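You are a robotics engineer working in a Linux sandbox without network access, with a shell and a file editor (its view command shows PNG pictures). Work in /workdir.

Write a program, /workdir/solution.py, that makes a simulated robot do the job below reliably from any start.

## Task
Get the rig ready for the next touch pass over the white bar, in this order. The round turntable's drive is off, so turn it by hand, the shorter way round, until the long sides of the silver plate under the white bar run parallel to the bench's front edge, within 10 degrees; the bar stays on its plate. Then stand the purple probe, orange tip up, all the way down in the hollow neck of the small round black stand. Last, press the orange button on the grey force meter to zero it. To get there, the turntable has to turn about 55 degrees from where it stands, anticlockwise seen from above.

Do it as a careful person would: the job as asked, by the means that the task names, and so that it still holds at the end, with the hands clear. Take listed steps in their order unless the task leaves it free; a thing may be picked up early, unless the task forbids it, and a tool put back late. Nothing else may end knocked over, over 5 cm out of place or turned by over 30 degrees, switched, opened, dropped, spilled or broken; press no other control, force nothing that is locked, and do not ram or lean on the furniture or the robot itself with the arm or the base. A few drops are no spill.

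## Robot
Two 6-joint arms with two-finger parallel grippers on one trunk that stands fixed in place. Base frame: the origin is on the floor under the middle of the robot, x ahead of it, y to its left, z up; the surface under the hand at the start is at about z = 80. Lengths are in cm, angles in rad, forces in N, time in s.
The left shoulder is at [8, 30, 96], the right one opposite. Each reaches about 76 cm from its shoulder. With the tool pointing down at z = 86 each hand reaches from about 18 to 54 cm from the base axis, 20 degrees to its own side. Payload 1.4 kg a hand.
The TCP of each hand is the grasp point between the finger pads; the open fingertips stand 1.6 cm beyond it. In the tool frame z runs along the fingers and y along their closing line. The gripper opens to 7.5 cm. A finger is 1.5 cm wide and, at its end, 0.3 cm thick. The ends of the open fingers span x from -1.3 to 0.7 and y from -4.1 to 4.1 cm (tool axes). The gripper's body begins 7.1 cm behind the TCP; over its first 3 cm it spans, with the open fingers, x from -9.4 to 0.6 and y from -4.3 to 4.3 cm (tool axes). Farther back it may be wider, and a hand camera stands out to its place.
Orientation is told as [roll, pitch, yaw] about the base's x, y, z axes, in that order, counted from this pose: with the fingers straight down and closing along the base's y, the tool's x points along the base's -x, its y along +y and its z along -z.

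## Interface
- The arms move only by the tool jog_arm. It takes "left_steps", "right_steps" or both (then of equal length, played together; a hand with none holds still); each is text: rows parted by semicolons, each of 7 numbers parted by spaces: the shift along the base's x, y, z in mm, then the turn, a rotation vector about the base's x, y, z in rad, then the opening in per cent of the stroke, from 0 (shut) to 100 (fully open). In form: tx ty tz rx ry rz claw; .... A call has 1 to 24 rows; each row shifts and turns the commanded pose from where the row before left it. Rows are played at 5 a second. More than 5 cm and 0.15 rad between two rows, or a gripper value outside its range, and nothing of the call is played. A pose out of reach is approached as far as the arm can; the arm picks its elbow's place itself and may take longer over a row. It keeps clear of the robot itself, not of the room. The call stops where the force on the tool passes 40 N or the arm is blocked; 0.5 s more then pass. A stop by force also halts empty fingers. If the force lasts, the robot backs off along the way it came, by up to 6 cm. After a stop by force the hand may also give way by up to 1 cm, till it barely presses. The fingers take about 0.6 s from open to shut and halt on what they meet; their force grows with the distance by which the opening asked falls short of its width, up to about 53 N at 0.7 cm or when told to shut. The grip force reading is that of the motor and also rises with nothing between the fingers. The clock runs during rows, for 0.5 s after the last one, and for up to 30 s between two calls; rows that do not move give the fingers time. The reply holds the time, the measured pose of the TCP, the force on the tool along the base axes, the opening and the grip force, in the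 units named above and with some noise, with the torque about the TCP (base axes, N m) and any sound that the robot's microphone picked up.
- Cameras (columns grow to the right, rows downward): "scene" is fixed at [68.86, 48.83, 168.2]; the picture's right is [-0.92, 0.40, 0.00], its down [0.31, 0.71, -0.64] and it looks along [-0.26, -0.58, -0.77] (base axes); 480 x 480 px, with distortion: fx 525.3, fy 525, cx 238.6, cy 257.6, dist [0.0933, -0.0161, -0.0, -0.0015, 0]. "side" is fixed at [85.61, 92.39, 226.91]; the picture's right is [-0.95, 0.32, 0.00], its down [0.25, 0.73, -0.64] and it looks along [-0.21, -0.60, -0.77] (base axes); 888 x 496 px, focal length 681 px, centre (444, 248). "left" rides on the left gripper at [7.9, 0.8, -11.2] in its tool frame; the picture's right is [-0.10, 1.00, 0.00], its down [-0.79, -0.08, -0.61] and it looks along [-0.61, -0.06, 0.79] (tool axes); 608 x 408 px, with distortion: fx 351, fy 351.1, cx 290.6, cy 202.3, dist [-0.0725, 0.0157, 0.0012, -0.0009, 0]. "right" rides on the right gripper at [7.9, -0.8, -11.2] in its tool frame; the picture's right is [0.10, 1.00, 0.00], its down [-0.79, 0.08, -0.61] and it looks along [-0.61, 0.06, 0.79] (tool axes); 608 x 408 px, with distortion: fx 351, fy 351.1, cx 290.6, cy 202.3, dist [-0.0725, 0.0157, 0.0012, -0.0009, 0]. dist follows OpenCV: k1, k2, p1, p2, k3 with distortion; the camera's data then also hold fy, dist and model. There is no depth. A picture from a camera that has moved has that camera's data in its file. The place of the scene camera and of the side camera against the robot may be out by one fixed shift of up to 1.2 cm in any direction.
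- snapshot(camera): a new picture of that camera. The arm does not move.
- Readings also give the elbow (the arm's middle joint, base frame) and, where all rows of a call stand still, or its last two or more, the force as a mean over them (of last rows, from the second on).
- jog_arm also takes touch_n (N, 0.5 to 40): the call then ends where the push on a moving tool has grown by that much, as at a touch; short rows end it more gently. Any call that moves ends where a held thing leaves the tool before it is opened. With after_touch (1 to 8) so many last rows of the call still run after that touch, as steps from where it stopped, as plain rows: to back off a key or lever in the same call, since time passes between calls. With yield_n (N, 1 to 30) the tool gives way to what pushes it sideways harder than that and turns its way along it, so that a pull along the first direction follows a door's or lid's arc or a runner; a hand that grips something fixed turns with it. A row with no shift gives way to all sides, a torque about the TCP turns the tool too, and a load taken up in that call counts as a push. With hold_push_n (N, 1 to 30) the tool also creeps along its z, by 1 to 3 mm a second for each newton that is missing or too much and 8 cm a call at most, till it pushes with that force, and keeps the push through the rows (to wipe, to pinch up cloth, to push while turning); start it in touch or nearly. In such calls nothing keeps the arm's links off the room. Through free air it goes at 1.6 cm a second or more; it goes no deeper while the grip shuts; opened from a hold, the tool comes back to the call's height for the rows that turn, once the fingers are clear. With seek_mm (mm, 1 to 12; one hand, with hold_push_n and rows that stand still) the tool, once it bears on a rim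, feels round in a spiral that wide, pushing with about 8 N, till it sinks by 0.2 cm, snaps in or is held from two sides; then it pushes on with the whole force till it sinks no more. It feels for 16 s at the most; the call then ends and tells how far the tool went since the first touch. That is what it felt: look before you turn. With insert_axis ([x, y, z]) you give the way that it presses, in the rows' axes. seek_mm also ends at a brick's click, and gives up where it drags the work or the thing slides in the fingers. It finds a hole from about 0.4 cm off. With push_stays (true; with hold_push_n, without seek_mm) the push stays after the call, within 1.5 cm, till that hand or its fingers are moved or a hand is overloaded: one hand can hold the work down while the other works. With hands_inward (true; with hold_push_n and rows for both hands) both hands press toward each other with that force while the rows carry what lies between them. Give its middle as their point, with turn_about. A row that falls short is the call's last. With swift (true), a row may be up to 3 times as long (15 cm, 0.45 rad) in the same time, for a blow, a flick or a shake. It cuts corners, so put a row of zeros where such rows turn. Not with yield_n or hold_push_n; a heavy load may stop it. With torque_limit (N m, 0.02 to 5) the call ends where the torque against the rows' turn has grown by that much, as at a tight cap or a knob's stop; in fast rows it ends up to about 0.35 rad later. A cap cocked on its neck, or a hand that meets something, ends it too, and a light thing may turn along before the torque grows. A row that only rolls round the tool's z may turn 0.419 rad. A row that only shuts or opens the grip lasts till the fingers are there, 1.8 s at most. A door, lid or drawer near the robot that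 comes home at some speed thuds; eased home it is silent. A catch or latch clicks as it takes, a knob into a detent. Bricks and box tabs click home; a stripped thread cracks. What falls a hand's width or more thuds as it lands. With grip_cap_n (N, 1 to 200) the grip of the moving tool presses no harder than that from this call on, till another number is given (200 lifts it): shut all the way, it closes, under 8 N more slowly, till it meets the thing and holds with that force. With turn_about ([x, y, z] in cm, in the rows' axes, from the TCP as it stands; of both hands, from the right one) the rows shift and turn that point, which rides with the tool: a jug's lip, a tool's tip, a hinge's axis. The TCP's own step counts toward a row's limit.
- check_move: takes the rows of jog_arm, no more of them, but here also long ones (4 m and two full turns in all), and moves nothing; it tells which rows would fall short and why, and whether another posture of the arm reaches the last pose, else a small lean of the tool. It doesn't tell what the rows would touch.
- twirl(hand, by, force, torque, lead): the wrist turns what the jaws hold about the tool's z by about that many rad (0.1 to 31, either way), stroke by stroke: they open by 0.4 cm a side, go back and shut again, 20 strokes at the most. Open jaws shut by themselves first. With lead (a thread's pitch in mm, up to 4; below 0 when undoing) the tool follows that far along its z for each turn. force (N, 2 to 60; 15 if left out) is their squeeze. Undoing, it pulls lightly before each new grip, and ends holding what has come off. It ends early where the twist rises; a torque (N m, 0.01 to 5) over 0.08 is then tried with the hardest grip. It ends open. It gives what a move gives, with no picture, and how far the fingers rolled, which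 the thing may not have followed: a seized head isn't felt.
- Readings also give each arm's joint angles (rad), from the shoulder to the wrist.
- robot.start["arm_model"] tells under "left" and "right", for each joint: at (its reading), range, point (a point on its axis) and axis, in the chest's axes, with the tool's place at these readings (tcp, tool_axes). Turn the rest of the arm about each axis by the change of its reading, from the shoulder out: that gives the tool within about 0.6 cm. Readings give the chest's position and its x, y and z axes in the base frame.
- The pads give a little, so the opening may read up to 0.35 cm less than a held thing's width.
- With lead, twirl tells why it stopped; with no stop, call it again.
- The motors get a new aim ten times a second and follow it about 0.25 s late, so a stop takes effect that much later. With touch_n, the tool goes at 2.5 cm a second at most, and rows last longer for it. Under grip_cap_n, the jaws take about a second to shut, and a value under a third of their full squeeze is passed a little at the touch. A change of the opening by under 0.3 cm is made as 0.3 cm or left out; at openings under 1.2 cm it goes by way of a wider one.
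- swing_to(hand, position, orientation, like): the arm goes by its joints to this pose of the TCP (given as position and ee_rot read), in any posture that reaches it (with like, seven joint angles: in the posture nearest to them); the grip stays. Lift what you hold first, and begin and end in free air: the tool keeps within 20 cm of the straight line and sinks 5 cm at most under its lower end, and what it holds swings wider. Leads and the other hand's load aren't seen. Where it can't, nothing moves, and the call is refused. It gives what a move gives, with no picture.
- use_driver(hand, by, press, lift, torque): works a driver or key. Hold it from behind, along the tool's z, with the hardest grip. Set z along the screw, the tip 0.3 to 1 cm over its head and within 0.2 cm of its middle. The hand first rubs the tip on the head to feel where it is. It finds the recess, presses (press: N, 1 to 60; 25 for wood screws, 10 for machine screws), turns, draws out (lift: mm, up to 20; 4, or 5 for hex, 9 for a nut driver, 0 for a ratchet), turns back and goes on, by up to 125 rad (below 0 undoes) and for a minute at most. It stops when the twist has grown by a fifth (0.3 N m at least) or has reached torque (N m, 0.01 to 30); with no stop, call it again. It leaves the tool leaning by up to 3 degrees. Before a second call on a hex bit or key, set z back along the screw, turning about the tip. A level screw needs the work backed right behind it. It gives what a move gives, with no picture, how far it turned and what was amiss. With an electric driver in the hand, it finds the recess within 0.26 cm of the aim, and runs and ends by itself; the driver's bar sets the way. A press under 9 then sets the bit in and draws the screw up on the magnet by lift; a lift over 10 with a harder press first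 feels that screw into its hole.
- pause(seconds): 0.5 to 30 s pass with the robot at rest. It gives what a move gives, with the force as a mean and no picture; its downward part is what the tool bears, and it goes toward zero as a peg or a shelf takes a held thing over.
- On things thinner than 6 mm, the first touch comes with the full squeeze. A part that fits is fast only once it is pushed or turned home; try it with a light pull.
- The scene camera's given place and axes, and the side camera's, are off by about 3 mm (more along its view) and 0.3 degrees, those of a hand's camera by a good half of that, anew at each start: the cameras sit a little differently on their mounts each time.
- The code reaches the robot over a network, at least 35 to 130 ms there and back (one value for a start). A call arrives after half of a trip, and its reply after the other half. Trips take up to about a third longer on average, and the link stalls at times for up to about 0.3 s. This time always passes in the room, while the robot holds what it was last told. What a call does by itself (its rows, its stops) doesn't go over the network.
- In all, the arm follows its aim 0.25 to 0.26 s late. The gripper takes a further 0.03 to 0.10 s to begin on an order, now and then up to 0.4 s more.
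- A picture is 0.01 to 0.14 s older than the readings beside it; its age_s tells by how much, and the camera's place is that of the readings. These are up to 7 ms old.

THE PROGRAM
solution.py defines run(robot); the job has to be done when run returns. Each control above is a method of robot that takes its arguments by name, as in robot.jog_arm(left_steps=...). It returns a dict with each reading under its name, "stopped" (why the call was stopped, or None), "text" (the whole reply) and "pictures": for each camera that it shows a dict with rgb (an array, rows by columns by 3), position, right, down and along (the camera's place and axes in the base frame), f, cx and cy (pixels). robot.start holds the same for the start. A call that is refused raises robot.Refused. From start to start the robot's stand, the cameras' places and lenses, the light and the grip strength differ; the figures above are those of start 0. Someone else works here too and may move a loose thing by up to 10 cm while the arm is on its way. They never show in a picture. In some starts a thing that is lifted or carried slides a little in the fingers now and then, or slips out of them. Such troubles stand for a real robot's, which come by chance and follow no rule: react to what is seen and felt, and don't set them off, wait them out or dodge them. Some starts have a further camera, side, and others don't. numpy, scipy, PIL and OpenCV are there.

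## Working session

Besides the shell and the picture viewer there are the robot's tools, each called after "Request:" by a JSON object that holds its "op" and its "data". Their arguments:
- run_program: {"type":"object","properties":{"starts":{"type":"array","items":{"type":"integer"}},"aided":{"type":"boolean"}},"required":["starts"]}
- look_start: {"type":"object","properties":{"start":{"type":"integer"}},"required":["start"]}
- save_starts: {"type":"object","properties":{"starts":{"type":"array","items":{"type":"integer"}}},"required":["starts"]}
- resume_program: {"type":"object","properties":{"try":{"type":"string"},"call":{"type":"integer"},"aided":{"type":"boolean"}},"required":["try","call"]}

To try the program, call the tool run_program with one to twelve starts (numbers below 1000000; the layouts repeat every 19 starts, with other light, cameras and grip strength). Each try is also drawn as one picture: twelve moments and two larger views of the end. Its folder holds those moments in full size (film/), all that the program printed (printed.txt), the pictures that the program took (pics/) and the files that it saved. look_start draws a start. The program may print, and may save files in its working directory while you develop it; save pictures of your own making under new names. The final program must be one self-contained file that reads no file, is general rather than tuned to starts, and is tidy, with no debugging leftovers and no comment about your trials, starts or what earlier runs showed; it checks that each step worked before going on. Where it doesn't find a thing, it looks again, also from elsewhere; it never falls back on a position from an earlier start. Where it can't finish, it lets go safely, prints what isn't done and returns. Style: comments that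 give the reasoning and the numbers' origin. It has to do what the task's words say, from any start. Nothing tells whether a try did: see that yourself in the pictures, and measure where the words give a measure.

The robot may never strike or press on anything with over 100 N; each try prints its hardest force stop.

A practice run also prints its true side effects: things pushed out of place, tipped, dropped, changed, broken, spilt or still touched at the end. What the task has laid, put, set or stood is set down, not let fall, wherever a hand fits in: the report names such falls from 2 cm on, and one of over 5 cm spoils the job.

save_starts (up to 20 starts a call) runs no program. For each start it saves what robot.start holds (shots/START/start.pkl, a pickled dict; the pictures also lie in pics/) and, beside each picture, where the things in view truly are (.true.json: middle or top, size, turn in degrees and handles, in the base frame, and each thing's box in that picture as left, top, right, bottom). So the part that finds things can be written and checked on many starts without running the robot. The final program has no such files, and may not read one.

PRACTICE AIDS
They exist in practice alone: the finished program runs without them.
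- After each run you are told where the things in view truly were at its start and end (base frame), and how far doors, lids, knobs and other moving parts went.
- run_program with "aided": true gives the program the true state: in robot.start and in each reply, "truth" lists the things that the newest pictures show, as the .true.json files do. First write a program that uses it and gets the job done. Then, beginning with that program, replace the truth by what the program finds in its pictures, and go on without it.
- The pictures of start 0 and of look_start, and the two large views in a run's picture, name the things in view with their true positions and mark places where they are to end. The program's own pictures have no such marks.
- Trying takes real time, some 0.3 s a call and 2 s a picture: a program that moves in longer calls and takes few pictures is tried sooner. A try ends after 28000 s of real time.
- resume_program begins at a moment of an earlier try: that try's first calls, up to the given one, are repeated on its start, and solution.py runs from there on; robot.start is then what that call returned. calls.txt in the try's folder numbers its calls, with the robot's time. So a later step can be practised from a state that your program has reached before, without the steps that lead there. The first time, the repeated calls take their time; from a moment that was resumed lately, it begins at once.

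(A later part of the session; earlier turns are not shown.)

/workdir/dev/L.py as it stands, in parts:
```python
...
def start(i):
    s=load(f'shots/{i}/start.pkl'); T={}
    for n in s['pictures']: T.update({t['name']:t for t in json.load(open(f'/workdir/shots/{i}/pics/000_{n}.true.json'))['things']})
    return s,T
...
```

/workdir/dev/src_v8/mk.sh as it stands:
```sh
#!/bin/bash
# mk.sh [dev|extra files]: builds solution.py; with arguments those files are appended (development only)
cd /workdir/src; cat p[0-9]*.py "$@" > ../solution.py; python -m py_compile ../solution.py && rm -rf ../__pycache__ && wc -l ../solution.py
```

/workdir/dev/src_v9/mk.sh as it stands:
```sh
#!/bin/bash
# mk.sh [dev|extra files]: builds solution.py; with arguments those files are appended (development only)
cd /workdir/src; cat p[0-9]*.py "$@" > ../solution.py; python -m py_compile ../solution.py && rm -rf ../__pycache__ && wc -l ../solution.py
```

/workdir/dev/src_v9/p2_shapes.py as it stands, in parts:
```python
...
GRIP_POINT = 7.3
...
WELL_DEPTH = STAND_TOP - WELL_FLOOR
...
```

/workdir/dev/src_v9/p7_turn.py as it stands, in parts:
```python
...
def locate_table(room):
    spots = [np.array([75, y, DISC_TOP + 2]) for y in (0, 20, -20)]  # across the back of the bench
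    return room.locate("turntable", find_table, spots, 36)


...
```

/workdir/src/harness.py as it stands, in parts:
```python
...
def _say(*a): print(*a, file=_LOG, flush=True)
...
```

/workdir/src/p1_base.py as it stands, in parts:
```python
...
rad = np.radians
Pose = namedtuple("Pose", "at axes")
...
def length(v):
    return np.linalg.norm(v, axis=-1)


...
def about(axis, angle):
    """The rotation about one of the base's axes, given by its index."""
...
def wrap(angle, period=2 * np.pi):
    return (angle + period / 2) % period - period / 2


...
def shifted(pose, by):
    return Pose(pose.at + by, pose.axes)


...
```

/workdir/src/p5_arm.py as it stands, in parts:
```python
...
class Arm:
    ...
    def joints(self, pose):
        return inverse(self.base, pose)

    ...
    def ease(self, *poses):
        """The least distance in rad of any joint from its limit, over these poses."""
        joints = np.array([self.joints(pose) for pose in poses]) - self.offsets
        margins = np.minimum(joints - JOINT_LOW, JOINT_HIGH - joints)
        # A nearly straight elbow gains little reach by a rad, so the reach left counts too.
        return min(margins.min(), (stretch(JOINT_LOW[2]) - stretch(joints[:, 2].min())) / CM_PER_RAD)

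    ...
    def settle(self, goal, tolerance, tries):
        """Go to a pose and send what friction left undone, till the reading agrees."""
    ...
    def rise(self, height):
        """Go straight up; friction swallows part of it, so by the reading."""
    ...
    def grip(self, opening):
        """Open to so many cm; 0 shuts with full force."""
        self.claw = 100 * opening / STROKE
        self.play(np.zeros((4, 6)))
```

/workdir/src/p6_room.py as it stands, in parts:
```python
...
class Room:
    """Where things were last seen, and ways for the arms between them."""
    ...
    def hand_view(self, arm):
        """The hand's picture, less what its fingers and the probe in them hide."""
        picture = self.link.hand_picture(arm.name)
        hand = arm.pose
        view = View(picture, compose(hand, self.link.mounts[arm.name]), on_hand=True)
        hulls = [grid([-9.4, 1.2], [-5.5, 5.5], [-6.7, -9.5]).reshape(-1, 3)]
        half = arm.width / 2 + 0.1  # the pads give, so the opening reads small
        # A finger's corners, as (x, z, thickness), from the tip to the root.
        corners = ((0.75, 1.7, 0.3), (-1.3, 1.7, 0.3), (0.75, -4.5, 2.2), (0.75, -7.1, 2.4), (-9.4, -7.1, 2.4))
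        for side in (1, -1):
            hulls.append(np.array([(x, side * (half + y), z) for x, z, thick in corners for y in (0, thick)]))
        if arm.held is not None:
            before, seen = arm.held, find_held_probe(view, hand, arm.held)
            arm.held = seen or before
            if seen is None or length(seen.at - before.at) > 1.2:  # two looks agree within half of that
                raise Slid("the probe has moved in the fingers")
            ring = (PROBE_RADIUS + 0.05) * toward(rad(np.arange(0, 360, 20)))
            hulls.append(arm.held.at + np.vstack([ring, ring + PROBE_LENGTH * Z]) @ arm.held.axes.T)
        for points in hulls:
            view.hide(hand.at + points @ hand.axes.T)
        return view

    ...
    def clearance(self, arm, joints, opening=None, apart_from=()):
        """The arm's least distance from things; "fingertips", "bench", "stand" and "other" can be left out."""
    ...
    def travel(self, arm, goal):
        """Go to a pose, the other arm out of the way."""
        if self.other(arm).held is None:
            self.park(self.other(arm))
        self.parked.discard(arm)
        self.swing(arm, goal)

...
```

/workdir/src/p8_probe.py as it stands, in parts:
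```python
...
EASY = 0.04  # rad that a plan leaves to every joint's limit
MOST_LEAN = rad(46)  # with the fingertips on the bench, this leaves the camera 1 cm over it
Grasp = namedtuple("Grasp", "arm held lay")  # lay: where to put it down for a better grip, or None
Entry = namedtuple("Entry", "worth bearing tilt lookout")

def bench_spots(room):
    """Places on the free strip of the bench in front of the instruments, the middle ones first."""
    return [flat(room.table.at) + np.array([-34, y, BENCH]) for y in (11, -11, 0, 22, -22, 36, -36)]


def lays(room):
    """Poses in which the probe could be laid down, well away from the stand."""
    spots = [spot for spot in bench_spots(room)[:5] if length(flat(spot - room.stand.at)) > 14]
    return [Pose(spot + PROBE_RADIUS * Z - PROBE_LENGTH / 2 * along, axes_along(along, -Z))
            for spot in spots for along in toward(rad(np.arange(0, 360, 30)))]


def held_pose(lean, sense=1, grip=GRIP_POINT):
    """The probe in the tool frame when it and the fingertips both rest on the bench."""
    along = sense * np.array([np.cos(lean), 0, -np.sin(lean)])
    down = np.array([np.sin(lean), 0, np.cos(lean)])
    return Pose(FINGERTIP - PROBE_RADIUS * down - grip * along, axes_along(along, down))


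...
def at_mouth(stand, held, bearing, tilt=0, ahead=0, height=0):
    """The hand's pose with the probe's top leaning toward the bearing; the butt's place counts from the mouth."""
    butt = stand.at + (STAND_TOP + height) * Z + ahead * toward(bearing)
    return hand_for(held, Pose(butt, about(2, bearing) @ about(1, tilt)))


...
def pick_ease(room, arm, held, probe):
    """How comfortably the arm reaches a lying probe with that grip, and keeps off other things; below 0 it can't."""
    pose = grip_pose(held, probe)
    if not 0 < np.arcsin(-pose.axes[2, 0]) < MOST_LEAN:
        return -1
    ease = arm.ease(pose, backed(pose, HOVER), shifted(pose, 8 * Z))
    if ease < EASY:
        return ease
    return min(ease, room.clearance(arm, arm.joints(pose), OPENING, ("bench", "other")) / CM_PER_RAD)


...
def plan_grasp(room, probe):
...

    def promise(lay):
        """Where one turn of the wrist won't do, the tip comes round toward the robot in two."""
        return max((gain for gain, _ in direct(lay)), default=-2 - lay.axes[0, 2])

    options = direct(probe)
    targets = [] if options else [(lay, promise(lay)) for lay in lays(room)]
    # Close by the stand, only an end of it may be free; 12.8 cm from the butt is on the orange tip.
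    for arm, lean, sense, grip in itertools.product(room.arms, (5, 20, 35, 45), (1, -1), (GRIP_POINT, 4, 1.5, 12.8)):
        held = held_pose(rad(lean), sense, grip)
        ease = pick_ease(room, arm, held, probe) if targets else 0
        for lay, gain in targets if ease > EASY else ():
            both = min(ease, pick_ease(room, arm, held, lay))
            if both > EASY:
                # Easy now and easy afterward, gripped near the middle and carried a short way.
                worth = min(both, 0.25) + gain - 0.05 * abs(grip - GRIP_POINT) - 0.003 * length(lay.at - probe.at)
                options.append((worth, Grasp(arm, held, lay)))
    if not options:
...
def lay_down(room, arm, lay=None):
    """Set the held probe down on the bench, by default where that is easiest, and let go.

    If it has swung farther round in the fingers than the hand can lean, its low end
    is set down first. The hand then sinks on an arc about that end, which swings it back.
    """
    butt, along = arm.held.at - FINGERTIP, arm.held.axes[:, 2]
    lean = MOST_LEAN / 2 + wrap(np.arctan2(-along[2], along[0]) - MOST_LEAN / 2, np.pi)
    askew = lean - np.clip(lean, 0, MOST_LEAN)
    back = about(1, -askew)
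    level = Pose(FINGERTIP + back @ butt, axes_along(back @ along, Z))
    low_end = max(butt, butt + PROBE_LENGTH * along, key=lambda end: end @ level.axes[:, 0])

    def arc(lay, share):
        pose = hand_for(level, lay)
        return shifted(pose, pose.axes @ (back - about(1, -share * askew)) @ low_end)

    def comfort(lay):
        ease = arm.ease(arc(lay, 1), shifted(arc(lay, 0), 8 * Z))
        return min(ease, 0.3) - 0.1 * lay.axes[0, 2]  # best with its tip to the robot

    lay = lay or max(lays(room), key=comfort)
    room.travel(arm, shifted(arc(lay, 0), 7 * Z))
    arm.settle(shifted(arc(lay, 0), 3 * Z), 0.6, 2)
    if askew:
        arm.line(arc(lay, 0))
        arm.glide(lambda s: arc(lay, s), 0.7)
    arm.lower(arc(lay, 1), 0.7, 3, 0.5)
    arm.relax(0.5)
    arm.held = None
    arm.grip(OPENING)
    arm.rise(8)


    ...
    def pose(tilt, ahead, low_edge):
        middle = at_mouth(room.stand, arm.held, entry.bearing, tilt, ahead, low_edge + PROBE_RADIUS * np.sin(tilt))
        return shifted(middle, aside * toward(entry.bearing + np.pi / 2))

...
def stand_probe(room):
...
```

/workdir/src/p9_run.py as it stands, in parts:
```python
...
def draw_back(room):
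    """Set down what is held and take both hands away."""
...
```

```bash
cd /workdir; python - <<'E'
def sub(f, a, b):
    s = open(f).read(); assert s.count(a) == 1, (f, a, s.count(a)); open(f, 'w').write(s.replace(a, b))
sub('src/p6_room.py', '''> 1.2:  # two looks agree within half of that''', '''> 2:  # with the butt hidden, looks differ by 1.5 cm''')
E
cat > src/x/e11.py <<'E'
def run(robot):
    rng = np.random.default_rng(int(robot.start['left_position'][1] * 100 + robot.start['right_position'][0] * 1000))
    room = Room(robot); room.table = locate_table(room); real = pick_up; out = []
    try:
        stand_probe(room)
        for k in range(3):
            arm = min(room.arms, key=lambda arm: length(room.stand.at - arm.pose.at))
            for _ in range(3000):
                lean = rad(rng.uniform(55, 135)); grip = rng.choice([8.3, 8.8, 12.6]); b = rng.uniform(-np.pi, np.pi)
                along = np.array([np.cos(lean), 0, -np.sin(lean)]); held = Pose(np.array([-.3, 0, .9]) - grip * along, about(1, lean + np.pi / 2) @ about(2, np.pi))
                p = at_mouth(room.stand, held, b, height=-WELL_DEPTH)
                if arm.ease(p, shifted(p, 9 * Z)) > .06 and room.clearance(arm, arm.joints(p), 4, ('bench', 'stand', 'other')) > 1 and (grip > 9 or abs(lean - np.pi / 2) > .35 or 1): break
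            _say('RESULT pencil', np.degrees(lean).round(), grip, np.degrees(b).round())
            room.travel(arm, shifted(p, 9 * Z)); arm.grip(5); arm.settle(p, .4, 3); arm.grip(0)
            room.probe_stands = False; arm.rise(9)
            def once(room):
                globals()['pick_up'] = real; arm.held = held_pose(rad(35)); return Grasp(arm, arm.held, None)
            globals()['pick_up'] = once
            stand_probe(room); out.append('%.0f/%.0f ok' % (np.degrees(lean), grip))
    except Failed as e: out.append('FAILED %s' % e)
    print(*out)
    draw_back(room)
E
src/mk.sh harness.py x/e11.py
```

```text
1641 ../solution.py
```

Request:
{"op": "run_program", "data": {"starts": [500,501,502,503], "aided": true}}

```text
start 500: the program ran to its end; ended at 485 s after 318 calls; force stops 0; side effects: none; picture: runs/055_start500/film.png
truly, at the start (base frame, cm): turntable middle [80.2, 4.7, 90.9], turned to 35.0 degrees (shut 0.0, open 90.0); touch probe middle [43.6, 15.0, 80.8], turned -90.0 degrees; probe stand well top [50.0, -5.0, 80.8], turned -90.0 degrees; tare button middle [67.5, -26.3, 85.2], slid to -0.0 (shut 0.0, open 0.4); rubber tip middle [37.1, 15.0, 80.8], turned -90.0 degrees; log button middle [63.7, -28.5, 85.2], slid to -0.0 (shut 0.0, open 0.4); plus jog button middle [64.2, 32.3, 85.6], slid to -0.0 (shut 0.0, open 0.4); minus jog button middle [64.2, 36.3, 85.6], slid to -0.0 (shut 0.0, open 0.4); sweep button middle [64.2, 40.7, 85.6], slid to -0.0 (shut 0.0, open 0.4); unit dial middle [66.3, -35.3, 85.7], turned to -40.0 degrees (shut -40.0, open 40.0); clear button middle [67.5, -30.7, 85.2], slid to -0.0 (shut 0.0, open 0.4); meter switch middle [66.3, -21.7, 85.7], turned to 60.0 degrees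 (shut 0.0, open 60.0); probe stand middle [50.0, -5.0, 82.7], turned -90.0 degrees; home button middle [64.2, 44.7, 85.6], slid to -0.0 (shut 0.0, open 0.4); stop knob middle [69.3, 29.9, 87.9], slid to 0.0 (shut 0.0, open 0.8); 20 g test weight middle [64.0, -46.3, 81.9], turned -90.0 degrees
truly, at the end (base frame, cm): turntable middle [80.2, 4.7, 90.9], turned to 35.0 degrees (shut 0.0, open 90.0); touch probe middle [50.8, -4.9, 87.2], turned -76.0 degrees; probe stand well top [50.7, -4.8, 80.8], turned -89.0 degrees; tare button middle [67.5, -26.3, 85.2], slid to -0.0 (shut 0.0, open 0.4); home button middle [64.2, 44.7, 85.6], slid to -0.0 (shut 0.0, open 0.4); sweep button middle [64.2, 40.7, 85.6], slid to -0.0 (shut 0.0, open 0.4); go button middle [64.2, 48.7, 85.6], slid to -0.0 (shut 0.0, open 0.4); minus jog button middle [64.2, 36.3, 85.6], slid to -0.0 (shut 0.0, open 0.4); plus jog button middle [64.2, 32.3, 85.6], slid to -0.0 (shut 0.0, open 0.4); 20 g test weight middle [64.0, -46.3, 81.9], turned -90.0 degrees; 50 g test weight middle [64.0, -49.1, 82.2], turned -90.0 degrees; 100 g test weight middle [64.0, -52.5, 82.6], turned -90.0 degrees; unit dial middle [66.3, -35.3, 85.7], turned to -40.0 degrees (shut -40.0, open 40.0); log button middle [63.7, -28.5, 85.2], slid to -0.0 (shut 0.0, open 0.4); weight block middle [64.0, -51.9, 80.8], turned -90.0 degrees; speed dial middle [68.9, 42.3, 86.1], turned to 40.0 degrees (shut -40.0, open 40.0)
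truly, parts that move: turntable turns from 0 (shut) to 90 (open) degrees: 35 at the start, 35 to 35 on the way, 35 at the end; tare button slides from 0 (shut) to 4 (open) mm: -0 at the start, -0 to -0 on the way, -0 at the end; log button slides from 0 (shut) to 4 (open) mm: -0 at the start, -0 to -0 on the way, -0 at the end; plus jog button slides from 0 (shut) to 4 (open) mm: -0 at the start, -0 to -0 on the way, -0 at the end; minus jog button slides from 0 (shut) to 4 (open) mm: -0 at the start, -0 to -0 on the way, -0 at the end; sweep button slides from 0 (shut) to 4 (open) mm: -0 at the start, -0 to -0 on the way, -0 at the end; unit dial turns from -40 (shut) to 40 (open) degrees: -40 at the start, -40 to -40 on the way, -40 at the end; clear button slides from 0 (shut) to 4 (open) mm: -0 at the start, -0 to -0 on the way, -0 at the end
128/13 ok 134/8 ok 132/8 ok

start 501: the program ran to its end; ended at 497 s after 325 calls; force stops 0; side effects: none; picture: runs/055_start501/film.png
truly, at the start (base frame, cm): turntable middle [75.2, 4.7, 90.9], turned to 35.0 degrees (shut 0.0, open 90.0); touch probe middle [38.6, 15.0, 80.8], turned -90.0 degrees; probe stand well top [45.0, -5.0, 80.8], turned -90.0 degrees; tare button middle [62.5, -26.3, 85.2], slid to -0.0 (shut 0.0, open 0.4); rubber tip middle [32.1, 15.0, 80.8], turned -90.0 degrees; log button middle [58.7, -28.5, 85.2], slid to -0.0 (shut 0.0, open 0.4); plus jog button middle [59.2, 32.3, 85.6], slid to -0.0 (shut 0.0, open 0.4); minus jog button middle [59.2, 36.3, 85.6], slid to -0.0 (shut 0.0, open 0.4); sweep button middle [59.2, 40.7, 85.6], slid to -0.0 (shut 0.0, open 0.4); unit dial middle [61.3, -35.3, 85.7], turned to -40.0 degrees (shut -40.0, open 40.0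); clear button middle [62.5, -30.7, 85.2], slid to -0.0 (shut 0.0, open 0.4); meter switch middle [61.3, -21.7, 85.7], turned to 60.0 degrees (shut 0.0, open 60.0); home button middle [59.2, 44.7, 85.6], slid to -0.0 (shut 0.0, open 0.4); stop knob middle [64.3, 29.9, 87.9], slid to 0.0 (shut 0.0, open 0.8); 20 g test weight middle [59.0, -46.3, 81.9], turned -90.0 degrees; probe stand middle [45.0, -5.0, 82.7], turned -90.0 degrees
truly, at the end (base frame, cm): turntable middle [75.2, 4.7, 90.9], turned to 35.0 degrees (shut 0.0, open 90.0); touch probe middle [45.3, -5.1, 87.2], turned -119.0 degrees; probe stand well top [45.2, -5.0, 80.8], turned -90.0 degrees; tare button middle [62.5, -26.3, 85.2], slid to -0.0 (shut 0.0, open 0.4); sweep button middle [59.2, 40.7, 85.6], slid to -0.0 (shut 0.0, open 0.4); home button middle [59.2, 44.7, 85.6], slid to -0.0 (shut 0.0, open 0.4); go button middle [59.2, 48.7, 85.6], slid to -0.0 (shut 0.0, open 0.4); minus jog button middle [59.2, 36.3, 85.6], slid to -0.0 (shut 0.0, open 0.4); plus jog button middle [59.2, 32.3, 85.6], slid to -0.0 (shut 0.0, open 0.4); 20 g test weight middle [59.0, -46.3, 81.9], turned -90.0 degrees; 50 g test weight middle [59.0, -49.1, 82.2], turned -90.0 degrees; unit dial middle [61.3, -35.3, 85.7], turned to -40.0 degrees (shut -40.0, open 40.0); 100 g test weight middle [59.0, -52.5, 82.6], turned -90.0 degrees; speed dial middle [63.9, 42.3, 86.1], turned to 40.0 degrees (shut -40.0, open 40.0); log button middle [58.7, -28.5, 85.2], slid to -0.0 (shut 0.0, open 0.4); drive switch middle [63.9, 48.3, 86.1], turned to 0.0 degrees (shut 0.0, open 60.0)
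truly, parts that move: turntable turns from 0 (shut) to 90 (open) degrees: 35 at the start, 35 to 35 on the way, 35 at the end; tare button slides from 0 (shut) to 4 (open) mm: -0 at the start, -0 to -0 on the way, -0 at the end; log button slides from 0 (shut) to 4 (open) mm: -0 at the start, -0 to -0 on the way, -0 at the end; plus jog button slides from 0 (shut) to 4 (open) mm: -0 at the start, -0 to -0 on the way, -0 at the end; minus jog button slides from 0 (shut) to 4 (open) mm: -0 at the start, -0 to -0 on the way, -0 at the end; sweep button slides from 0 (shut) to 4 (open) mm: -0 at the start, -0 to -0 on the way, -0 at the end; unit dial turns from -40 (shut) to 40 (open) degrees: -40 at the start, -40 to -40 on the way, -40 at the end; clear button slides from 0 (shut) to 4 (open) mm: -0 at the start, -0 to -0 on the way, -0 at the end
73/9 ok 73/9 ok 131/9 ok

start 502: the program ran to its end; ended at 698 s after 495 calls; force stops 0; side effects: none; picture: runs/055_start502/film.png
truly, at the start (base frame, cm): turntable middle [80.2, -0.3, 90.9], turned to 35.0 degrees (shut 0.0, open 90.0); touch probe middle [43.6, 10.0, 80.8], turned -90.0 degrees; probe stand well top [50.0, -10.0, 80.8], turned -90.0 degrees; tare button middle [67.5, -31.3, 85.2], slid to -0.0 (shut 0.0, open 0.4); rubber tip middle [37.1, 10.0, 80.8], turned -90.0 degrees; probe stand middle [50.0, -10.0, 82.7], turned -90.0 degrees; log button middle [63.7, -33.5, 85.2], slid to -0.0 (shut 0.0, open 0.4); minus jog button middle [64.2, 31.3, 85.6], slid to -0.0 (shut 0.0, open 0.4); plus jog button middle [64.2, 27.3, 85.6], slid to -0.0 (shut 0.0, open 0.4); sweep button middle [64.2, 35.7, 85.6], slid to -0.0 (shut 0.0, open 0.4); home button middle [64.2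, 39.7, 85.6], slid to -0.0 (shut 0.0, open 0.4); meter switch middle [66.3, -26.7, 85.7], turned to 60.0 degrees (shut 0.0, open 60.0); clear button middle [67.5, -35.7, 85.2], slid to -0.0 (shut 0.0, open 0.4); unit dial middle [66.3, -40.3, 85.7], turned to -40.0 degrees (shut -40.0, open 40.0); stop knob middle [69.3, 24.9, 87.9], slid to 0.0 (shut 0.0, open 0.8); speed dial middle [68.9, 37.3, 86.1], turned to 40.0 degrees (shut -40.0, open 40.0)
truly, at the end (base frame, cm): turntable middle [80.2, -0.3, 90.9], turned to 35.0 degrees (shut 0.0, open 90.0); touch probe middle [50.6, -10.6, 87.2], turned -178.0 degrees; probe stand well top [50.6, -10.6, 80.8], turned -89.0 degrees; tare button middle [67.5, -31.3, 85.2], slid to -0.0 (shut 0.0, open 0.4); home button middle [64.2, 39.7, 85.6], slid to -0.0 (shut 0.0, open 0.4); sweep button middle [64.2, 35.7, 85.6], slid to -0.0 (shut 0.0, open 0.4); log button middle [63.7, -33.5, 85.2], slid to -0.0 (shut 0.0, open 0.4); minus jog button middle [64.2, 31.3, 85.6], slid to -0.0 (shut 0.0, open 0.4); unit dial middle [66.3, -40.3, 85.7], turned to -40.0 degrees (shut -40.0, open 40.0); 20 g test weight middle [64.0, -51.3, 81.9], turned -90.0 degrees; 50 g test weight middle [64.0, -54.1, 82.2], turned -90.0 degrees; plus jog button middle [64.2, 27.3, 85.6], slid to -0.0 (shut 0.0, open 0.4); clear button middle [67.5, -35.7, 85.2], slid to -0.0 (shut 0.0, open 0.4); drive switch middle [68.9, 43.3, 86.1], turned to 0.0 degrees (shut 0.0, open 60.0); rubber tip middle [50.6, -10.6, 93.7], turned -178.0 degrees; 100 g test weight middle [64.0, -57.5, 82.6], turned -90.0 degrees
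truly, parts that move: turntable turns from 0 (shut) to 90 (open) degrees: 35 at the start, 35 to 35 on the way, 35 at the end; tare button slides from 0 (shut) to 4 (open) mm: -0 at the start, -0 to -0 on the way, -0 at the end; log button slides from 0 (shut) to 4 (open) mm: -0 at the start, -0 to -0 on the way, -0 at the end; minus jog button slides from 0 (shut) to 4 (open) mm: -0 at the start, -0 to -0 on the way, -0 at the end; plus jog button slides from 0 (shut) to 4 (open) mm: -0 at the start, -0 to -0 on the way, -0 at the end; sweep button slides from 0 (shut) to 4 (open) mm: -0 at the start, -0 to -0 on the way, -0 at the end; home button slides from 0 (shut) to 4 (open) mm: -0 at the start, -0 to -0 on the way, -0 at the end; meter switch turns from 0 (shut) to 60 (open) degrees: 60 at the start, 60 to 60 on the way, 60 at the end
132/9 ok 115/8 ok 121/8 ok

start 503: the program ran to its end; ended at 474 s after 320 calls; force stops 0; side effects: none; picture: runs/055_start503/film.png
truly, at the start (base frame, cm): turntable middle [75.2, 9.7, 90.9], turned to 35.0 degrees (shut 0.0, open 90.0); touch probe middle [38.6, 20.0, 80.8], turned -90.0 degrees; probe stand well top [45.0, 0.0, 80.8], turned -90.0 degrees; tare button middle [62.5, -21.3, 85.2], slid to -0.0 (shut 0.0, open 0.4); rubber tip middle [32.1, 20.0, 80.8], turned -90.0 degrees; log button middle [58.7, -23.5, 85.2], slid to -0.0 (shut 0.0, open 0.4); plus jog button middle [59.2, 37.3, 85.6], slid to -0.0 (shut 0.0, open 0.4); unit dial middle [61.3, -30.3, 85.7], turned to -40.0 degrees (shut -40.0, open 40.0); minus jog button middle [59.2, 41.3, 85.6], slid to -0.0 (shut 0.0, open 0.4); 20 g test weight middle [59.0, -41.3, 81.9], turned -90.0 degrees; clear button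 middle [62.5, -25.7, 85.2], slid to -0.0 (shut 0.0, open 0.4); 50 g test weight middle [59.0, -44.1, 82.2], turned -90.0 degrees; stop knob middle [64.3, 34.9, 87.9], slid to 0.0 (shut 0.0, open 0.8); sweep button middle [59.2, 45.7, 85.6], slid to -0.0 (shut 0.0, open 0.4); meter switch middle [61.3, -16.7, 85.7], turned to 60.0 degrees (shut 0.0, open 60.0); weight block middle [59.0, -46.9, 80.8], turned -90.0 degrees
truly, at the end (base frame, cm): turntable middle [75.2, 9.7, 90.9], turned to 35.0 degrees (shut 0.0, open 90.0); touch probe middle [44.6, 0.3, 87.2], turned -159.0 degrees; probe stand well top [44.4, 0.4, 80.8], turned -90.0 degrees; tare button middle [62.5, -21.3, 85.2], slid to -0.0 (shut 0.0, open 0.4); minus jog button middle [59.2, 41.3, 85.6], slid to -0.0 (shut 0.0, open 0.4); sweep button middle [59.2, 45.7, 85.6], slid to -0.0 (shut 0.0, open 0.4); plus jog button middle [59.2, 37.3, 85.6], slid to -0.0 (shut 0.0, open 0.4); home button middle [59.2, 49.7, 85.6], slid to -0.0 (shut 0.0, open 0.4); 50 g test weight middle [59.0, -44.1, 82.2], turned -90.0 degrees; 20 g test weight middle [59.0, -41.3, 81.9], turned -90.0 degrees; 100 g test weight middle [59.0, -47.5, 82.6], turned -90.0 degrees; go button middle [59.2, 53.7, 85.6], slid to -0.0 (shut 0.0, open 0.4); 200 g test weight middle [59.0, -51.5, 83.1], turned -90.0 degrees; weight block middle [59.0, -46.9, 80.8], turned -90.0 degrees; unit dial middle [61.3, -30.3, 85.7], turned to -40.0 degrees (shut -40.0, open 40.0); speed dial middle [63.9, 47.3, 86.1], turned to 40.0 degrees (shut -40.0, open 40.0)
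truly, parts that move: turntable turns from 0 (shut) to 90 (open) degrees: 35 at the start, 35 to 35 on the way, 35 at the end; tare button slides from 0 (shut) to 4 (open) mm: -0 at the start, -0 to -0 on the way, -0 at the end; log button slides from 0 (shut) to 4 (open) mm: -0 at the start, -0 to -0 on the way, -0 at the end; plus jog button slides from 0 (shut) to 4 (open) mm: -0 at the start, -0 to -0 on the way, -0 at the end; unit dial turns from -40 (shut) to 40 (open) degrees: -40 at the start, -40 to -40 on the way, -40 at the end; minus jog button slides from 0 (shut) to 4 (open) mm: -0 at the start, -0 to -0 on the way, -0 at the end; clear button slides from 0 (shut) to 4 (open) mm: -0 at the start, -0 to -0 on the way, -0 at the end; stop knob slides from 0 (shut) to 8 (open) mm: 0 at the start, 0 to 0 on the way, 0 at the end
73/8 ok 132/8 ok 133/9 ok
```

```bash
cd /workdir; for s in 500 501 502 503; do echo "== $s"; python - $s <<'E'
import sys,re
L=open(f'/workdir/runs/055_start{sys.argv[1]}/log.txt').read().split('\n'); prev=''; first=False
for i,l in enumerate(L):
    if 'RESULT' in l: print(l); first=True
    if first and 'find_held' in l: print('   ',l[20:90]); first=False
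    if 'lay_down.grip' in l: print('    before release:',re.sub(r'.*-> ','',prev)[:70],'| after',re.search(r'butt.*dir \S+',l).group(0) if 'butt' in l else '', 'HEARD' in l)
    if 'STOP' in l or 'SHORT' in l or 'HEARD' in l: print('   !',l[:40],l[-70:])
    if l[:4].strip().isdigit(): prev=l
print('picks',sum('pick_up.grip' in l and bool(re.search(r' w1\.[2-6]',l)) for l in L),'entries',sum('find_mouth' in l for l in L))
E
done
```

```text
== 500
RESULT pencil 128.0 12.6 179.0
    062_right: [ 6.67  0.2  10.13] z[-0.57 -0.02 -0.82] x-86.9 [32/45 32/4
   !     SHORT row 10 (row 10: joint 4 at its int 4 at its end (1 is at the shoulder); short by 1.1 cm and 0.14 rad)
   !     SHORT row 5 (row 5: joint 4 at its e int 4 at its end (1 is at the shoulder); short by 0.7 cm and 0.07 rad)
   !     SHORT row 3 (row 3: joint 4, 6 at it 4, 6 at its end (1 is at the shoulder); short by 1.3 cm and 0.122 rad)
   !     SHORT row 2 (row 2: joint 4, 6 at it  4, 6 at its end (1 is at the shoulder); short by 1.1 cm and 0.07 rad)
    before release: [40.39 15.81 82.17] w1.4 butt [51.65 12.83 80.71] tilt 88 dir 168 st [ | after butt [51.63 12.82 80.8 ] tilt 90 dir 167 False
RESULT pencil 134.0 8.3 134.0
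    147_left: [-0.14 -0.06  0.04] z[ 0.66 -0.01  0.75] x174.5 [34/35 33/33
   !     SHORT row 1 (row 1: the arm can't ta can't take that pose from this posture; short by 0.0 cm and 0.052 rad)
    before release: [45.49 32.39 81.4 ] w1.5 butt [45.4 24.  80.8] tilt 90 dir 89 | after butt [45.5 24.  80.8] tilt 90 dir 89 False
RESULT pencil 132.0 8.3 175.0
    244_left: [ 5.04 -0.08  6.57] z[-0.57  0.   -0.82] x57.6 [37/61 36/61]
    before release: [44.78 15.16 81.55] w1.5 butt [48.92 22.08 80.81] tilt 85 dir -122 st  | after butt [48.97 22.14 80.8 ] tilt 90 dir -122 False
picks 4 entries 5
== 501
RESULT pencil 73.0 8.8 96.0
    064_right: [-2.41 -0.25  9.59] z[ 0.29  0.02 -0.96] x1.0 [53/61 52/61]
    before release: [39.3  13.95 82.07] w1.4 butt [48.11 18.65 81.  ] tilt 91 dir -149 st  | after butt [48.11 18.65 80.8 ] tilt 90 dir -149 False
RESULT pencil 73.0 8.8 95.0
    143_right: [-2.68  0.13  8.95] z[ 0.27 -0.02 -0.96] x-1.0 [56/61 56/61
    before release: [39.46 14.   82.03] w1.5 butt [48.26 18.28 81.3 ] tilt 88 dir -152 st  | after butt [48.22 18.36 80.8 ] tilt 90 dir -151 False
RESULT pencil 131.0 8.8 -178.0
    221_right: [-0.   -0.06  0.94] z[ 0.66 -0.01  0.75] x172.4 [33/35 33/5
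   !     SHORT row 7 (row 7: joint 4 at its e nt 4 at its end (1 is at the shoulder); short by 1.0 cm and 0.052 rad)
   !     SHORT row 1 (row 1: joint 4 at its e oint 4 at its end (1 is at the shoulder); short by 0.3 cm and 0.0 rad)
   !     SHORT row 1 (row 1: joint 4 at its e oint 4 at its end (1 is at the shoulder); short by 0.4 cm and 0.0 rad)
   !     SHORT row 1 (row 1: joint 4 at its e oint 4 at its end (1 is at the shoulder); short by 0.4 cm and 0.0 rad)
   !     SHORT row 3 (row 3: the arm can't ta m can't take that pose from this posture; short by 0.5 cm and 0.0 rad)
    before release: [41.22  8.61 82.19] w1.4 butt [33.9  8.9 80.8] tilt 90 dir 0 st [45.1, | after butt [33.9  8.8 80.8] tilt 90 dir 0 False
   ! 234 t363 r rise.relax           n7  d[-6 hand on something outside); the commanded pose is now the measured one
    before release: [40.84 14.09 81.87] w1.5 butt [43.94 21.38 80.9 ] tilt 90 dir -117 st  | after butt [43.98 21.26 80.8 ] tilt 90 dir -118 False
picks 5 entries 4
== 502
RESULT pencil 132.0 8.8 145.0
    064_right: [ 0.19  0.08 -0.11] z[0.63 0.   0.77] x-175.1 [35/35 34/35]
   !     SHORT row 8 (row 8: joint 4 at its e nt 4 at its end (1 is at the shoulder); short by 1.0 cm and 0.052 rad)
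   !     SHORT row 1 (row 1: joint 4 at its e oint 4 at its end (1 is at the shoulder); short by 0.3 cm and 0.0 rad)
   !     SHORT row 1 (row 1: joint 4 at its e oint 4 at its end (1 is at the shoulder); short by 0.4 cm and 0.0 rad)
   !     SHORT row 1 (row 1: the arm can't ta m can't take that pose from this posture; short by 0.6 cm and 0.0 rad)
    before release: [41.32  3.25 81.54] w1.5 butt [32.63  2.81 80.81] tilt 86 dir 3 st [50 | after butt [32.61  2.91 80.8 ] tilt 90 dir 4 False
   !  77 t123 r rise.relax           n8  d[-7 hand on something outside); the commanded pose is now the measured one
   !  98 t155 l pick_up.rise         n4  d[0. e held thing left the tool; the commanded pose is now the measured one
    before release: [45.47 10.14 81.85] w1.5 butt [44.51 19.39 80.8 ] tilt 90 dir -86 st [ | after butt [44.51 19.39 80.8 ] tilt 90 dir -86 False
   ! 148 t221 r pick_up.rise         n4  d[0. e held thing left the tool; the commanded pose is now the measured one
   ! 169 t245 r approach_stand.travel n14 d[  e held thing left the tool; the commanded pose is now the measured one
RESULT pencil 115.0 8.3 -161.0
    235_right: [3.23 0.02 8.44] z[-0.39  0.01 -0.92] x2.4 [44/61 41/61] 4.
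   !     SHORT row 8 (row 8: joint 4 at its e int 4 at its end (1 is at the shoulder); short by 0.7 cm and 0.07 rad)
   ! 240 t346 r lay_down.settle      n9  d[-3 e held thing left the tool; the commanded pose is now the measured one
    before release: [44.86 10.82 81.68] w1.4 butt [52.2 11.1 80.8] tilt 90 dir -178 st [50 | after butt [52.2 11.1 80.8] tilt 90 dir -178 False
RESULT pencil 121.0 8.3 -118.0
    337_right: [ 4.08 -0.02  8.9 ] z[-0.45  0.01 -0.89] x5.4 [46/61 46/61]
   !     SHORT row 16 (row 16: joint 4 at its int 4 at its end (1 is at the shoulder); short by 0.7 cm and 0.07 rad)
   !     SHORT row 2 (row 2: joint 4 at its e nt 4 at its end (1 is at the shoulder); short by 1.2 cm and 0.087 rad)
   !     SHORT row 3 (row 3: joint 4, 6 at it 4, 6 at its end (1 is at the shoulder); short by 1.8 cm and 0.122 rad)
   !     SHORT row 2 (row 2: joint 4, 6 at it  4, 6 at its end (1 is at the shoulder); short by 1.4 cm and 0.07 rad)
    before release: [43.24 11.04 82.17] w1.4 butt [51.05  9.04 80.8 ] tilt 90 dir 164 st [ | after butt [51.05  9.12 80.8 ] tilt 90 dir 164 False
   ! 386 t552 r approach_stand.travel n16 d[  e held thing left the tool; the commanded pose is now the measured one
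    before release: [45.58 10.59 82.01] w1.4 butt [52.89 11.3  80.8 ] tilt 90 dir -177 st  | after butt [52.89 11.39 80.8 ] tilt 90 dir -176 False
   !     SHORT row 2 (row 2: joint 4 at its e oint 4 at its end (1 is at the shoulder); short by 1.2 cm and 0.0 rad)
   !     SHORT row 3 (row 3: joint 4 at its e nt 4 at its end (1 is at the shoulder); short by 0.7 cm and 0.017 rad)
picks 11 entries 4
== 503
RESULT pencil 73.0 8.3 19.0
    062_left: [-1.9   0.14  8.68] z[ 0.27  0.   -0.96] x0.1 [47/61 46/61] 
    before release: [39.82 21.14 81.44] w1.5 butt [48.6 21.2 81. ] tilt 90 dir -179 st [45 | after butt [48.6 21.  80.8] tilt 90 dir 180 False
RESULT pencil 132.0 8.3 82.0
    143_left: [4.98 0.14 6.87] z[-0.59  0.   -0.81] x169.2 [37/61 37/61] 4
   ! 149 t230 l carry_probe.lay_down n3  d[-0 e held thing left the tool; the commanded pose is now the measured one
   ! 167 t257 l pick_up.rise         n4  d[0. e held thing left the tool; the commanded pose is now the measured one
   ! 187 t285 l approach_stand.travel n3  d[  e held thing left the tool; the commanded pose is now the measured one
RESULT pencil 133.0 8.8 -167.0
    248_left: [4.84 0.18 7.23] z[-0.58  0.   -0.81] x178.5 [35/61 34/37] 3
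   !     SHORT row 1 (row 1: the arm can't ta can't take that pose from this posture; short by 0.0 cm and 0.052 rad)
    before release: [40.01 20.7  81.51] w1.5 butt [43.85 27.31 80.8 ] tilt 90 dir -121 st  | after butt [43.95 27.31 80.8 ] tilt 90 dir -121 False
picks 6 entries 4
```

```bash
cd /workdir; grep -n -A22 '221_right' runs/055_start501/log.txt | cut -c1-230 | tail -19; tail -75 runs/055_start502/log.txt | grep -B6 -A3 SHORT | cut -c1-170
```

```text
252-223 t344 r lay_down.settle      n8  d[-2.11  1.96 -5.04] -> [37.56  4.43 95.72] w1.4 butt [33.74  4.5  86.46] tilt 32 dir -2 st [45.1, -4.9]
253-    SHORT row 1 (row 1: joint 4 at its end (1 is at the shoulder); short by 0.4 cm and 0.0 rad)
254-224 t345 r lay_down.settle      n8  d[-2.11  1.95 -5.01] -> [37.61  4.51 95.69] w1.4 butt [33.66  4.6  86.4 ] tilt 32 dir -2 st [45.1, -4.9]
255-    SHORT row 1 (row 1: joint 4 at its end (1 is at the shoulder); short by 0.4 cm and 0.0 rad)
256-225 t346 r carry_probe.lay_down n8  d[-1.63  2.44 -7.13] -> [37.69  4.76 95.47] w1.4 butt [33.84  4.8  86.16] tilt 32 dir -2 st [45.1, -4.9]
257-226 t350 r carry_probe.lay_down n19 d[ 3.26 -0.41 -8.02] -> [41.02  4.51 89.26] w1.4 butt [36.73  4.8  80.44] tilt 37 dir -5 st [45.1, -4.9]
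258-227 t352 r lay_down.lower       n6  d[ 0.29  3.81 -3.16] -> [41.79  8.17 85.53] w1.4 butt [34.71  8.4  80.74] tilt 69 dir -2 st [45.1, -4.9]
259-228 t353 r lay_down.lower       n3  d[ 0.11  0.77 -2.39] -> [41.65  9.   82.9 ] w1.4 butt [34.   8.9 80.7] tilt 89 dir 0 st [45.1, -4.9]
260-    SHORT row 3 (row 3: the arm can't take that pose from this posture; short by 0.5 cm and 0.0 rad)
261-229 t355 r lay_down.lower       n3  d[ 0.44  0.14 -1.96] -> [41.52  9.04 82.51] w1.4 butt [33.9  9.1 80.8] tilt 90 dir 0 st [45.1, -4.9]
262-230 t356 r lay_down.lower       n3  d[ 0.51  0.04 -1.92] -> [41.64  9.02 82.43] w1.4 butt [33.9  9.1 80.8] tilt 90 dir 0 st [45.1, -4.9]
263-231 t357 r lay_down.lower       n3  d[ 0.42  0.1  -1.9 ] -> [41.71  8.95 82.33] w1.4 butt [34.   9.1 80.8] tilt 90 dir 0 st [45.1, -4.9]
264-232 t359 r lay_down.relax       n7  d[-6.04 -5.85  0.41] -> [41.22  8.61 82.19] w1.4 butt [33.9  8.9 80.8] tilt 90 dir 0 st [45.1, -4.9]
265-233 t361 r lay_down.grip        n4  d[0. 0. 0.] -> [41.21  9.36 82.45] w3.9 butt [33.9  8.8 80.8] tilt 90 dir 0 st [45.1, -4.9]
266-234 t363 r rise.relax           n7  d[-6.04 -5.85  0.41] -> [38.26  5.39 83.  ] w4.0 butt [32.77  5.63 80.8 ] tilt 90 dir 9 st [45.1, -4.9] STOP stopped in row 7 (right hand): the arm was blocked (hand on something outside); t
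267-235 t365 r rise.relax           n3  d[-3.1  -1.9  -0.11] -> [35.29  3.3  82.61] w4.0 butt [31.85  3.54 80.8 ] tilt 90 dir 16 st [45.1, -4.9]
268-236 t366 r lay_down.rise        n6  d[0.   0.   7.84] -> [34.37  2.41 89.3 ] w4.0 butt [31.68  3.22 80.8 ] tilt 90 dir 17 st [45.1, -4.9]
269-    find_stand 237_scene: [44.79 -6.76 80.1 ] z[ 0. -0.  1.] x0.0 [64/72 38/72] 2.1s
270-    find_lying_probe 237_scene: [31.23  1.36 80.79] z[ 0.95  0.3  -0.  ] x17.3 [60/61] 0.1s
485 t684 r seat.lower   cmd[-0.01  0.06 -0.7 ] est[ 0.06 -0.18 -4.91] true[-0.12 -0.08 -4.7 ] tilt 2
486 t685 r seat.lower   cmd[-0.03  0.15 -0.7 ] est[ 0.16 -0.25 -4.98] true[ 0.08 -0.11 -4.59] tilt 3
487 t686 r release.relax        n2  d[0.24 0.01 1.76] -> [ 51.   -11.9   88.61] w1.4 butt [ 50.7  -10.5   81.01] tilt 2 dir -108 st [50.6, -10.6]
488 t687 r release.grip         n4  d[0. 0. 0.] -> [ 51.06 -11.91  88.76] w4.5 butt [ 50.6 -10.6  80.8] tilt 0 dir 0 st [50.6, -10.6]
489 t689 r carry_probe.release  n5  d[ 1.12 -5.44  1.38] -> [ 52.22 -17.32  90.83] w4.5 butt [ 50.6 -10.6  80.8] tilt 0 dir 0 st [50.6, -10.6]
490 t690 r rise.relax           n1  d[0.1  0.   0.75] -> [ 52.38 -17.35  91.37] w4.5 butt [ 50.6 -10.6  80.8] tilt 0 dir 0 st [50.6, -10.6]
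    SHORT row 2 (row 2: joint 4 at its end (1 is at the shoulder); short by 1.2 cm and 0.0 rad)
491 t691 r release.rise         n3  d[0.   0.   2.47] -> [ 52.51 -17.35  91.57] w4.5 butt [ 50.6 -10.6  80.8] tilt 0 dir 0 st [50.6, -10.6]
    SHORT row 3 (row 3: joint 4 at its end (1 is at the shoulder); short by 0.7 cm and 0.017 rad)
492 t692 r release.rise         n3  d[0.   0.   2.26] -> [ 52.12 -17.27  92.68] w4.5 butt [ 50.6 -10.6  80.8] tilt 0 dir 0 st [50.6, -10.6]
493 t693 r release.rise         n2  d[0.   0.   1.15] -> [ 51.95 -17.2   93.44] w4.5 butt [ 50.6 -10.6  80.8] tilt 0 dir 0 st [50.6, -10.6]
    find_seated_probe 494_right: [ 50.86 -10.75  81.13] z[ 0.02 -0.01  1.  ] x0.2 [46/52 14/36] stand [ 50.78 -10.79  80.23] 163/203 0.2s
```

```bash
cd /workdir; python - <<'E'
def sub(f, a, b):
    s = open(f).read(); assert s.count(a) == 1, (f, a, s.count(a)); open(f, 'w').write(s.replace(a, b))
sub('src/p8_probe.py', '''    lean = MOST_LEAN / 2 + wrap(np.arctan2(-along[2], along[0]) - MOST_LEAN / 2, np.pi)
    askew = lean - np.clip(lean, 0, MOST_LEAN)
''', '''    lean = np.arctan2(-along[2], along[0]) % np.pi  # the hand's lean at which it lies level
    askew = max(lean - MOST_LEAN, 0) if lean < rad(150) else lean - np.pi  # hanging plumb, it is at 136 at most
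''')
E
cat > dev/u36.py <<'E'
from L import *
S=start(0)[0]
class R: start=S
class Stop(Exception): pass
for o in ([0,0,0],[0,5,0],[-5,5,0],[-5,10,0]):
    room=Room(R); room.table=Pose(np.array([80,0,91.])+o,about(2,rad(90))); room.stand=Pose(np.array([50,-10,80.])+o,np.eye(3))
    def tr(arm,goal): raise Stop(arm.ease(goal,shifted(goal,-7*Z)),room.clearance(arm,arm.joints(goal),1.5,('other',)))
    room.travel=tr
    for arm in room.arms:
        out=[]
        for lean in (-20,5,20,35,60,80,100,125,145):
            r=[]
            for grip in (3,7.3,12.5):
                arm.held=held_pose(rad(lean),1,grip)
                try: lay_down(room,arm)
                except Stop as e: r.append(e.args[0])
            out.append('%d:%.2f'%(lean,min(r)))
        arm.held=None; print(o,arm.name[0],*out)
E
cd dev; python u36.py
```

```text
[0, 0, 0] l -20:0.30 5:0.39 20:0.38 35:0.82 60:0.74 80:0.87 100:1.02 125:0.69 145:0.46
[0, 0, 0] r -20:-0.36 5:-0.36 20:-0.36 35:-0.09 60:0.30 80:0.27 100:0.21 125:-0.36 145:-0.36
[0, 5, 0] l -20:0.30 5:0.34 20:0.51 35:0.76 60:0.62 80:0.75 100:0.92 125:0.82 145:0.58
[0, 5, 0] r -20:-0.36 5:-0.36 20:-0.36 35:-0.36 60:0.04 80:0.03 100:-0.08 125:-0.36 145:-0.36
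[-5, 5, 0] l -20:0.32 5:0.39 20:0.81 35:0.59 60:0.46 80:0.59 100:0.76 125:0.84 145:0.84
[-5, 5, 0] r -20:-0.36 5:-0.36 20:-0.36 35:-0.36 60:0.29 80:0.25 100:0.20 125:-0.36 145:-0.36
[-5, 10, 0] l -20:0.32 5:0.45 20:0.77 35:0.49 60:0.35 80:0.50 100:0.67 125:0.76 145:0.81
[-5, 10, 0] r -20:-0.36 5:-0.36 20:-0.36 35:-0.36 60:0.01 80:-0.06 100:-0.36 125:-0.36 145:-0.36
```

```bash
cd /workdir; python - <<'E'
def sub(f, a, b):
    s = open(f).read(); assert s.count(a) == 1, (f, a, s.count(a)); open(f, 'w').write(s.replace(a, b))
f='src/p8_probe.py'
sub(f, '''    lean = np.arctan2(-along[2], along[0]) % np.pi  # the hand's lean at which it lies level
    askew = max(lean - MOST_LEAN, 0) if lean < rad(150) else lean - np.pi  # hanging plumb, it is at 136 at most
''', '''    # The hand's lean at which it would lie level, from -30 to 150 degrees; hanging plumb makes up to 135.
    lean = wrap(np.arctan2(-along[2], along[0]) - rad(60), np.pi) + rad(60)
    askew = lean - np.clip(lean, LEANS[0], LEANS[-1])
''')
sub(f, '''MOST_LEAN = rad(46)  # with the fingertips on the bench, this leaves the camera 1 cm over it
''', '''LEANS = rad([5, 20, 35, 45])  # with the fingertips on the bench; the last leaves the camera 1.5 cm over it
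''')
sub(f, '''    if not 0 < np.arcsin(-pose.axes[2, 0]) < MOST_LEAN:
''', '''    if not 0 < np.arcsin(-pose.axes[2, 0]) < LEANS[-1] + rad(3):  # the slope of a leaning probe adds to the lean
''')
sub(f, '''(5, 20, 35, 45), (1, -1), (GRIP_POINT, 4, 1.5, 12.8)):
        held = held_pose(rad(lean), sense, grip)''', '''LEANS, (1, -1), (GRIP_POINT, 4, 1.5, 12.8)):
        held = held_pose(lean, sense, grip)''')
sub(f, '''        ease = arm.ease(arc(lay, 1), shifted(arc(lay, 0), 8 * Z))
        return min(ease, 0.3) - 0.1''', '''        ease = min(pick_ease(room, arm, level, lay), arm.ease(shifted(arc(lay, 0), 8 * Z)))
        return min(ease, 0.3) - 0.1''')
sub(f, '    if askew:\n', '    if abs(askew) > rad(3):\n')
sub(f, 'bench_spots(room)[:5]', 'bench_spots(room)')
E
cd dev; python u36.py; python u33.py 160 lean | head -1;  python u33.py 200 near; python u33.py 160 moved; sed -i 's/Pool(8)/Pool(2)/' u21.py; python u21.py | tail -32
```

```text
[0, 0, 0] l -20:0.22 5:0.29 20:0.38 35:0.82 60:0.76 80:0.89 100:0.97 125:0.64 145:0.42
[0, 0, 0] r -20:0.22 5:0.42 20:0.57 35:0.64 60:0.33 80:0.71 100:0.86 125:0.87 145:0.65
[0, 5, 0] l -20:0.23 5:0.34 20:0.51 35:0.76 60:0.64 80:0.77 100:0.95 125:0.78 145:0.54
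[0, 5, 0] r -20:0.23 5:0.44 20:0.62 35:0.61 60:0.63 80:0.73 100:0.83 125:0.86 145:0.65
[-5, 5, 0] l -20:0.34 5:0.36 20:0.81 35:0.59 60:0.48 80:0.62 100:0.78 125:0.86 145:0.80
[-5, 5, 0] r -20:0.35 5:0.53 20:0.70 35:0.41 60:0.45 80:0.58 100:0.66 125:0.72 145:0.77
[-5, 10, 0] l -20:0.29 5:0.45 20:0.77 35:0.49 60:0.52 80:0.60 100:0.69 125:0.78 145:0.75
[-5, 10, 0] r -20:0.35 5:0.53 20:0.72 35:0.43 60:0.55 80:0.64 100:0.68 125:0.73 145:0.78
Counter({'relay(7) direct': 76, 'FAIL the probe is out of reach': 66, 'relay(4) direct': 11, 'relay(13) direct': 3, 'relay(1) direct': 2, 'relay(1) relay(7) direct': 1, 'direct': 1})
Counter({'direct': 101, 'relay(7) direct': 54, 'relay(13) direct': 22, 'relay(4) direct': 10, 'FAIL the probe is out of reach': 7, 'relay(1) direct': 4, 'relay(13) relay(7) direct': 1, 'relay(4) relay(7) direct': 1})
 -71/5(2)  -77/5(1)  -84/8(0)  -89/8(1)  -94/7(1)  -96/5(0)  173/4(1)
time 1.498530387878418
Counter({'direct': 98, 'relay(7) direct': 62})

time 2.007146120071411
('probe', 'direct l tilt 0') 11
('probe', 'direct l tilt 14') 12
('probe', 'direct l tilt 22') 8
('probe', 'direct l tilt 30') 38
('probe', 'direct r tilt 22') 3
('probe', 'direct r tilt 30') 51
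('probe', 'relay l>l tilt 0') 1
('probe', 'relay l>l tilt 14') 2
('probe', 'relay l>l tilt 22') 1
('probe', 'relay l>l tilt 30') 9
('probe', 'relay l>r tilt 22') 4
('probe', 'relay l>r tilt 30') 20
('stand', 'FAIL the stand is out of reach') 1
('stand', 'direct l tilt 0') 14
('stand', 'direct l tilt 14') 6
('stand', 'direct l tilt 22') 14
('stand', 'direct l tilt 30') 52
('stand', 'direct r tilt 0') 7
('stand', 'direct r tilt 14') 14
('stand', 'direct r tilt 22') 9
('stand', 'direct r tilt 30') 39
('stand', 'relay l>r tilt 0') 2
('stand', 'relay l>r tilt 14') 1
('stand', 'relay l>r tilt 30') 1
stand FAIL the stand is out of reach [60. -4.] [43. 15.] -180
time 1.7564430236816406
```

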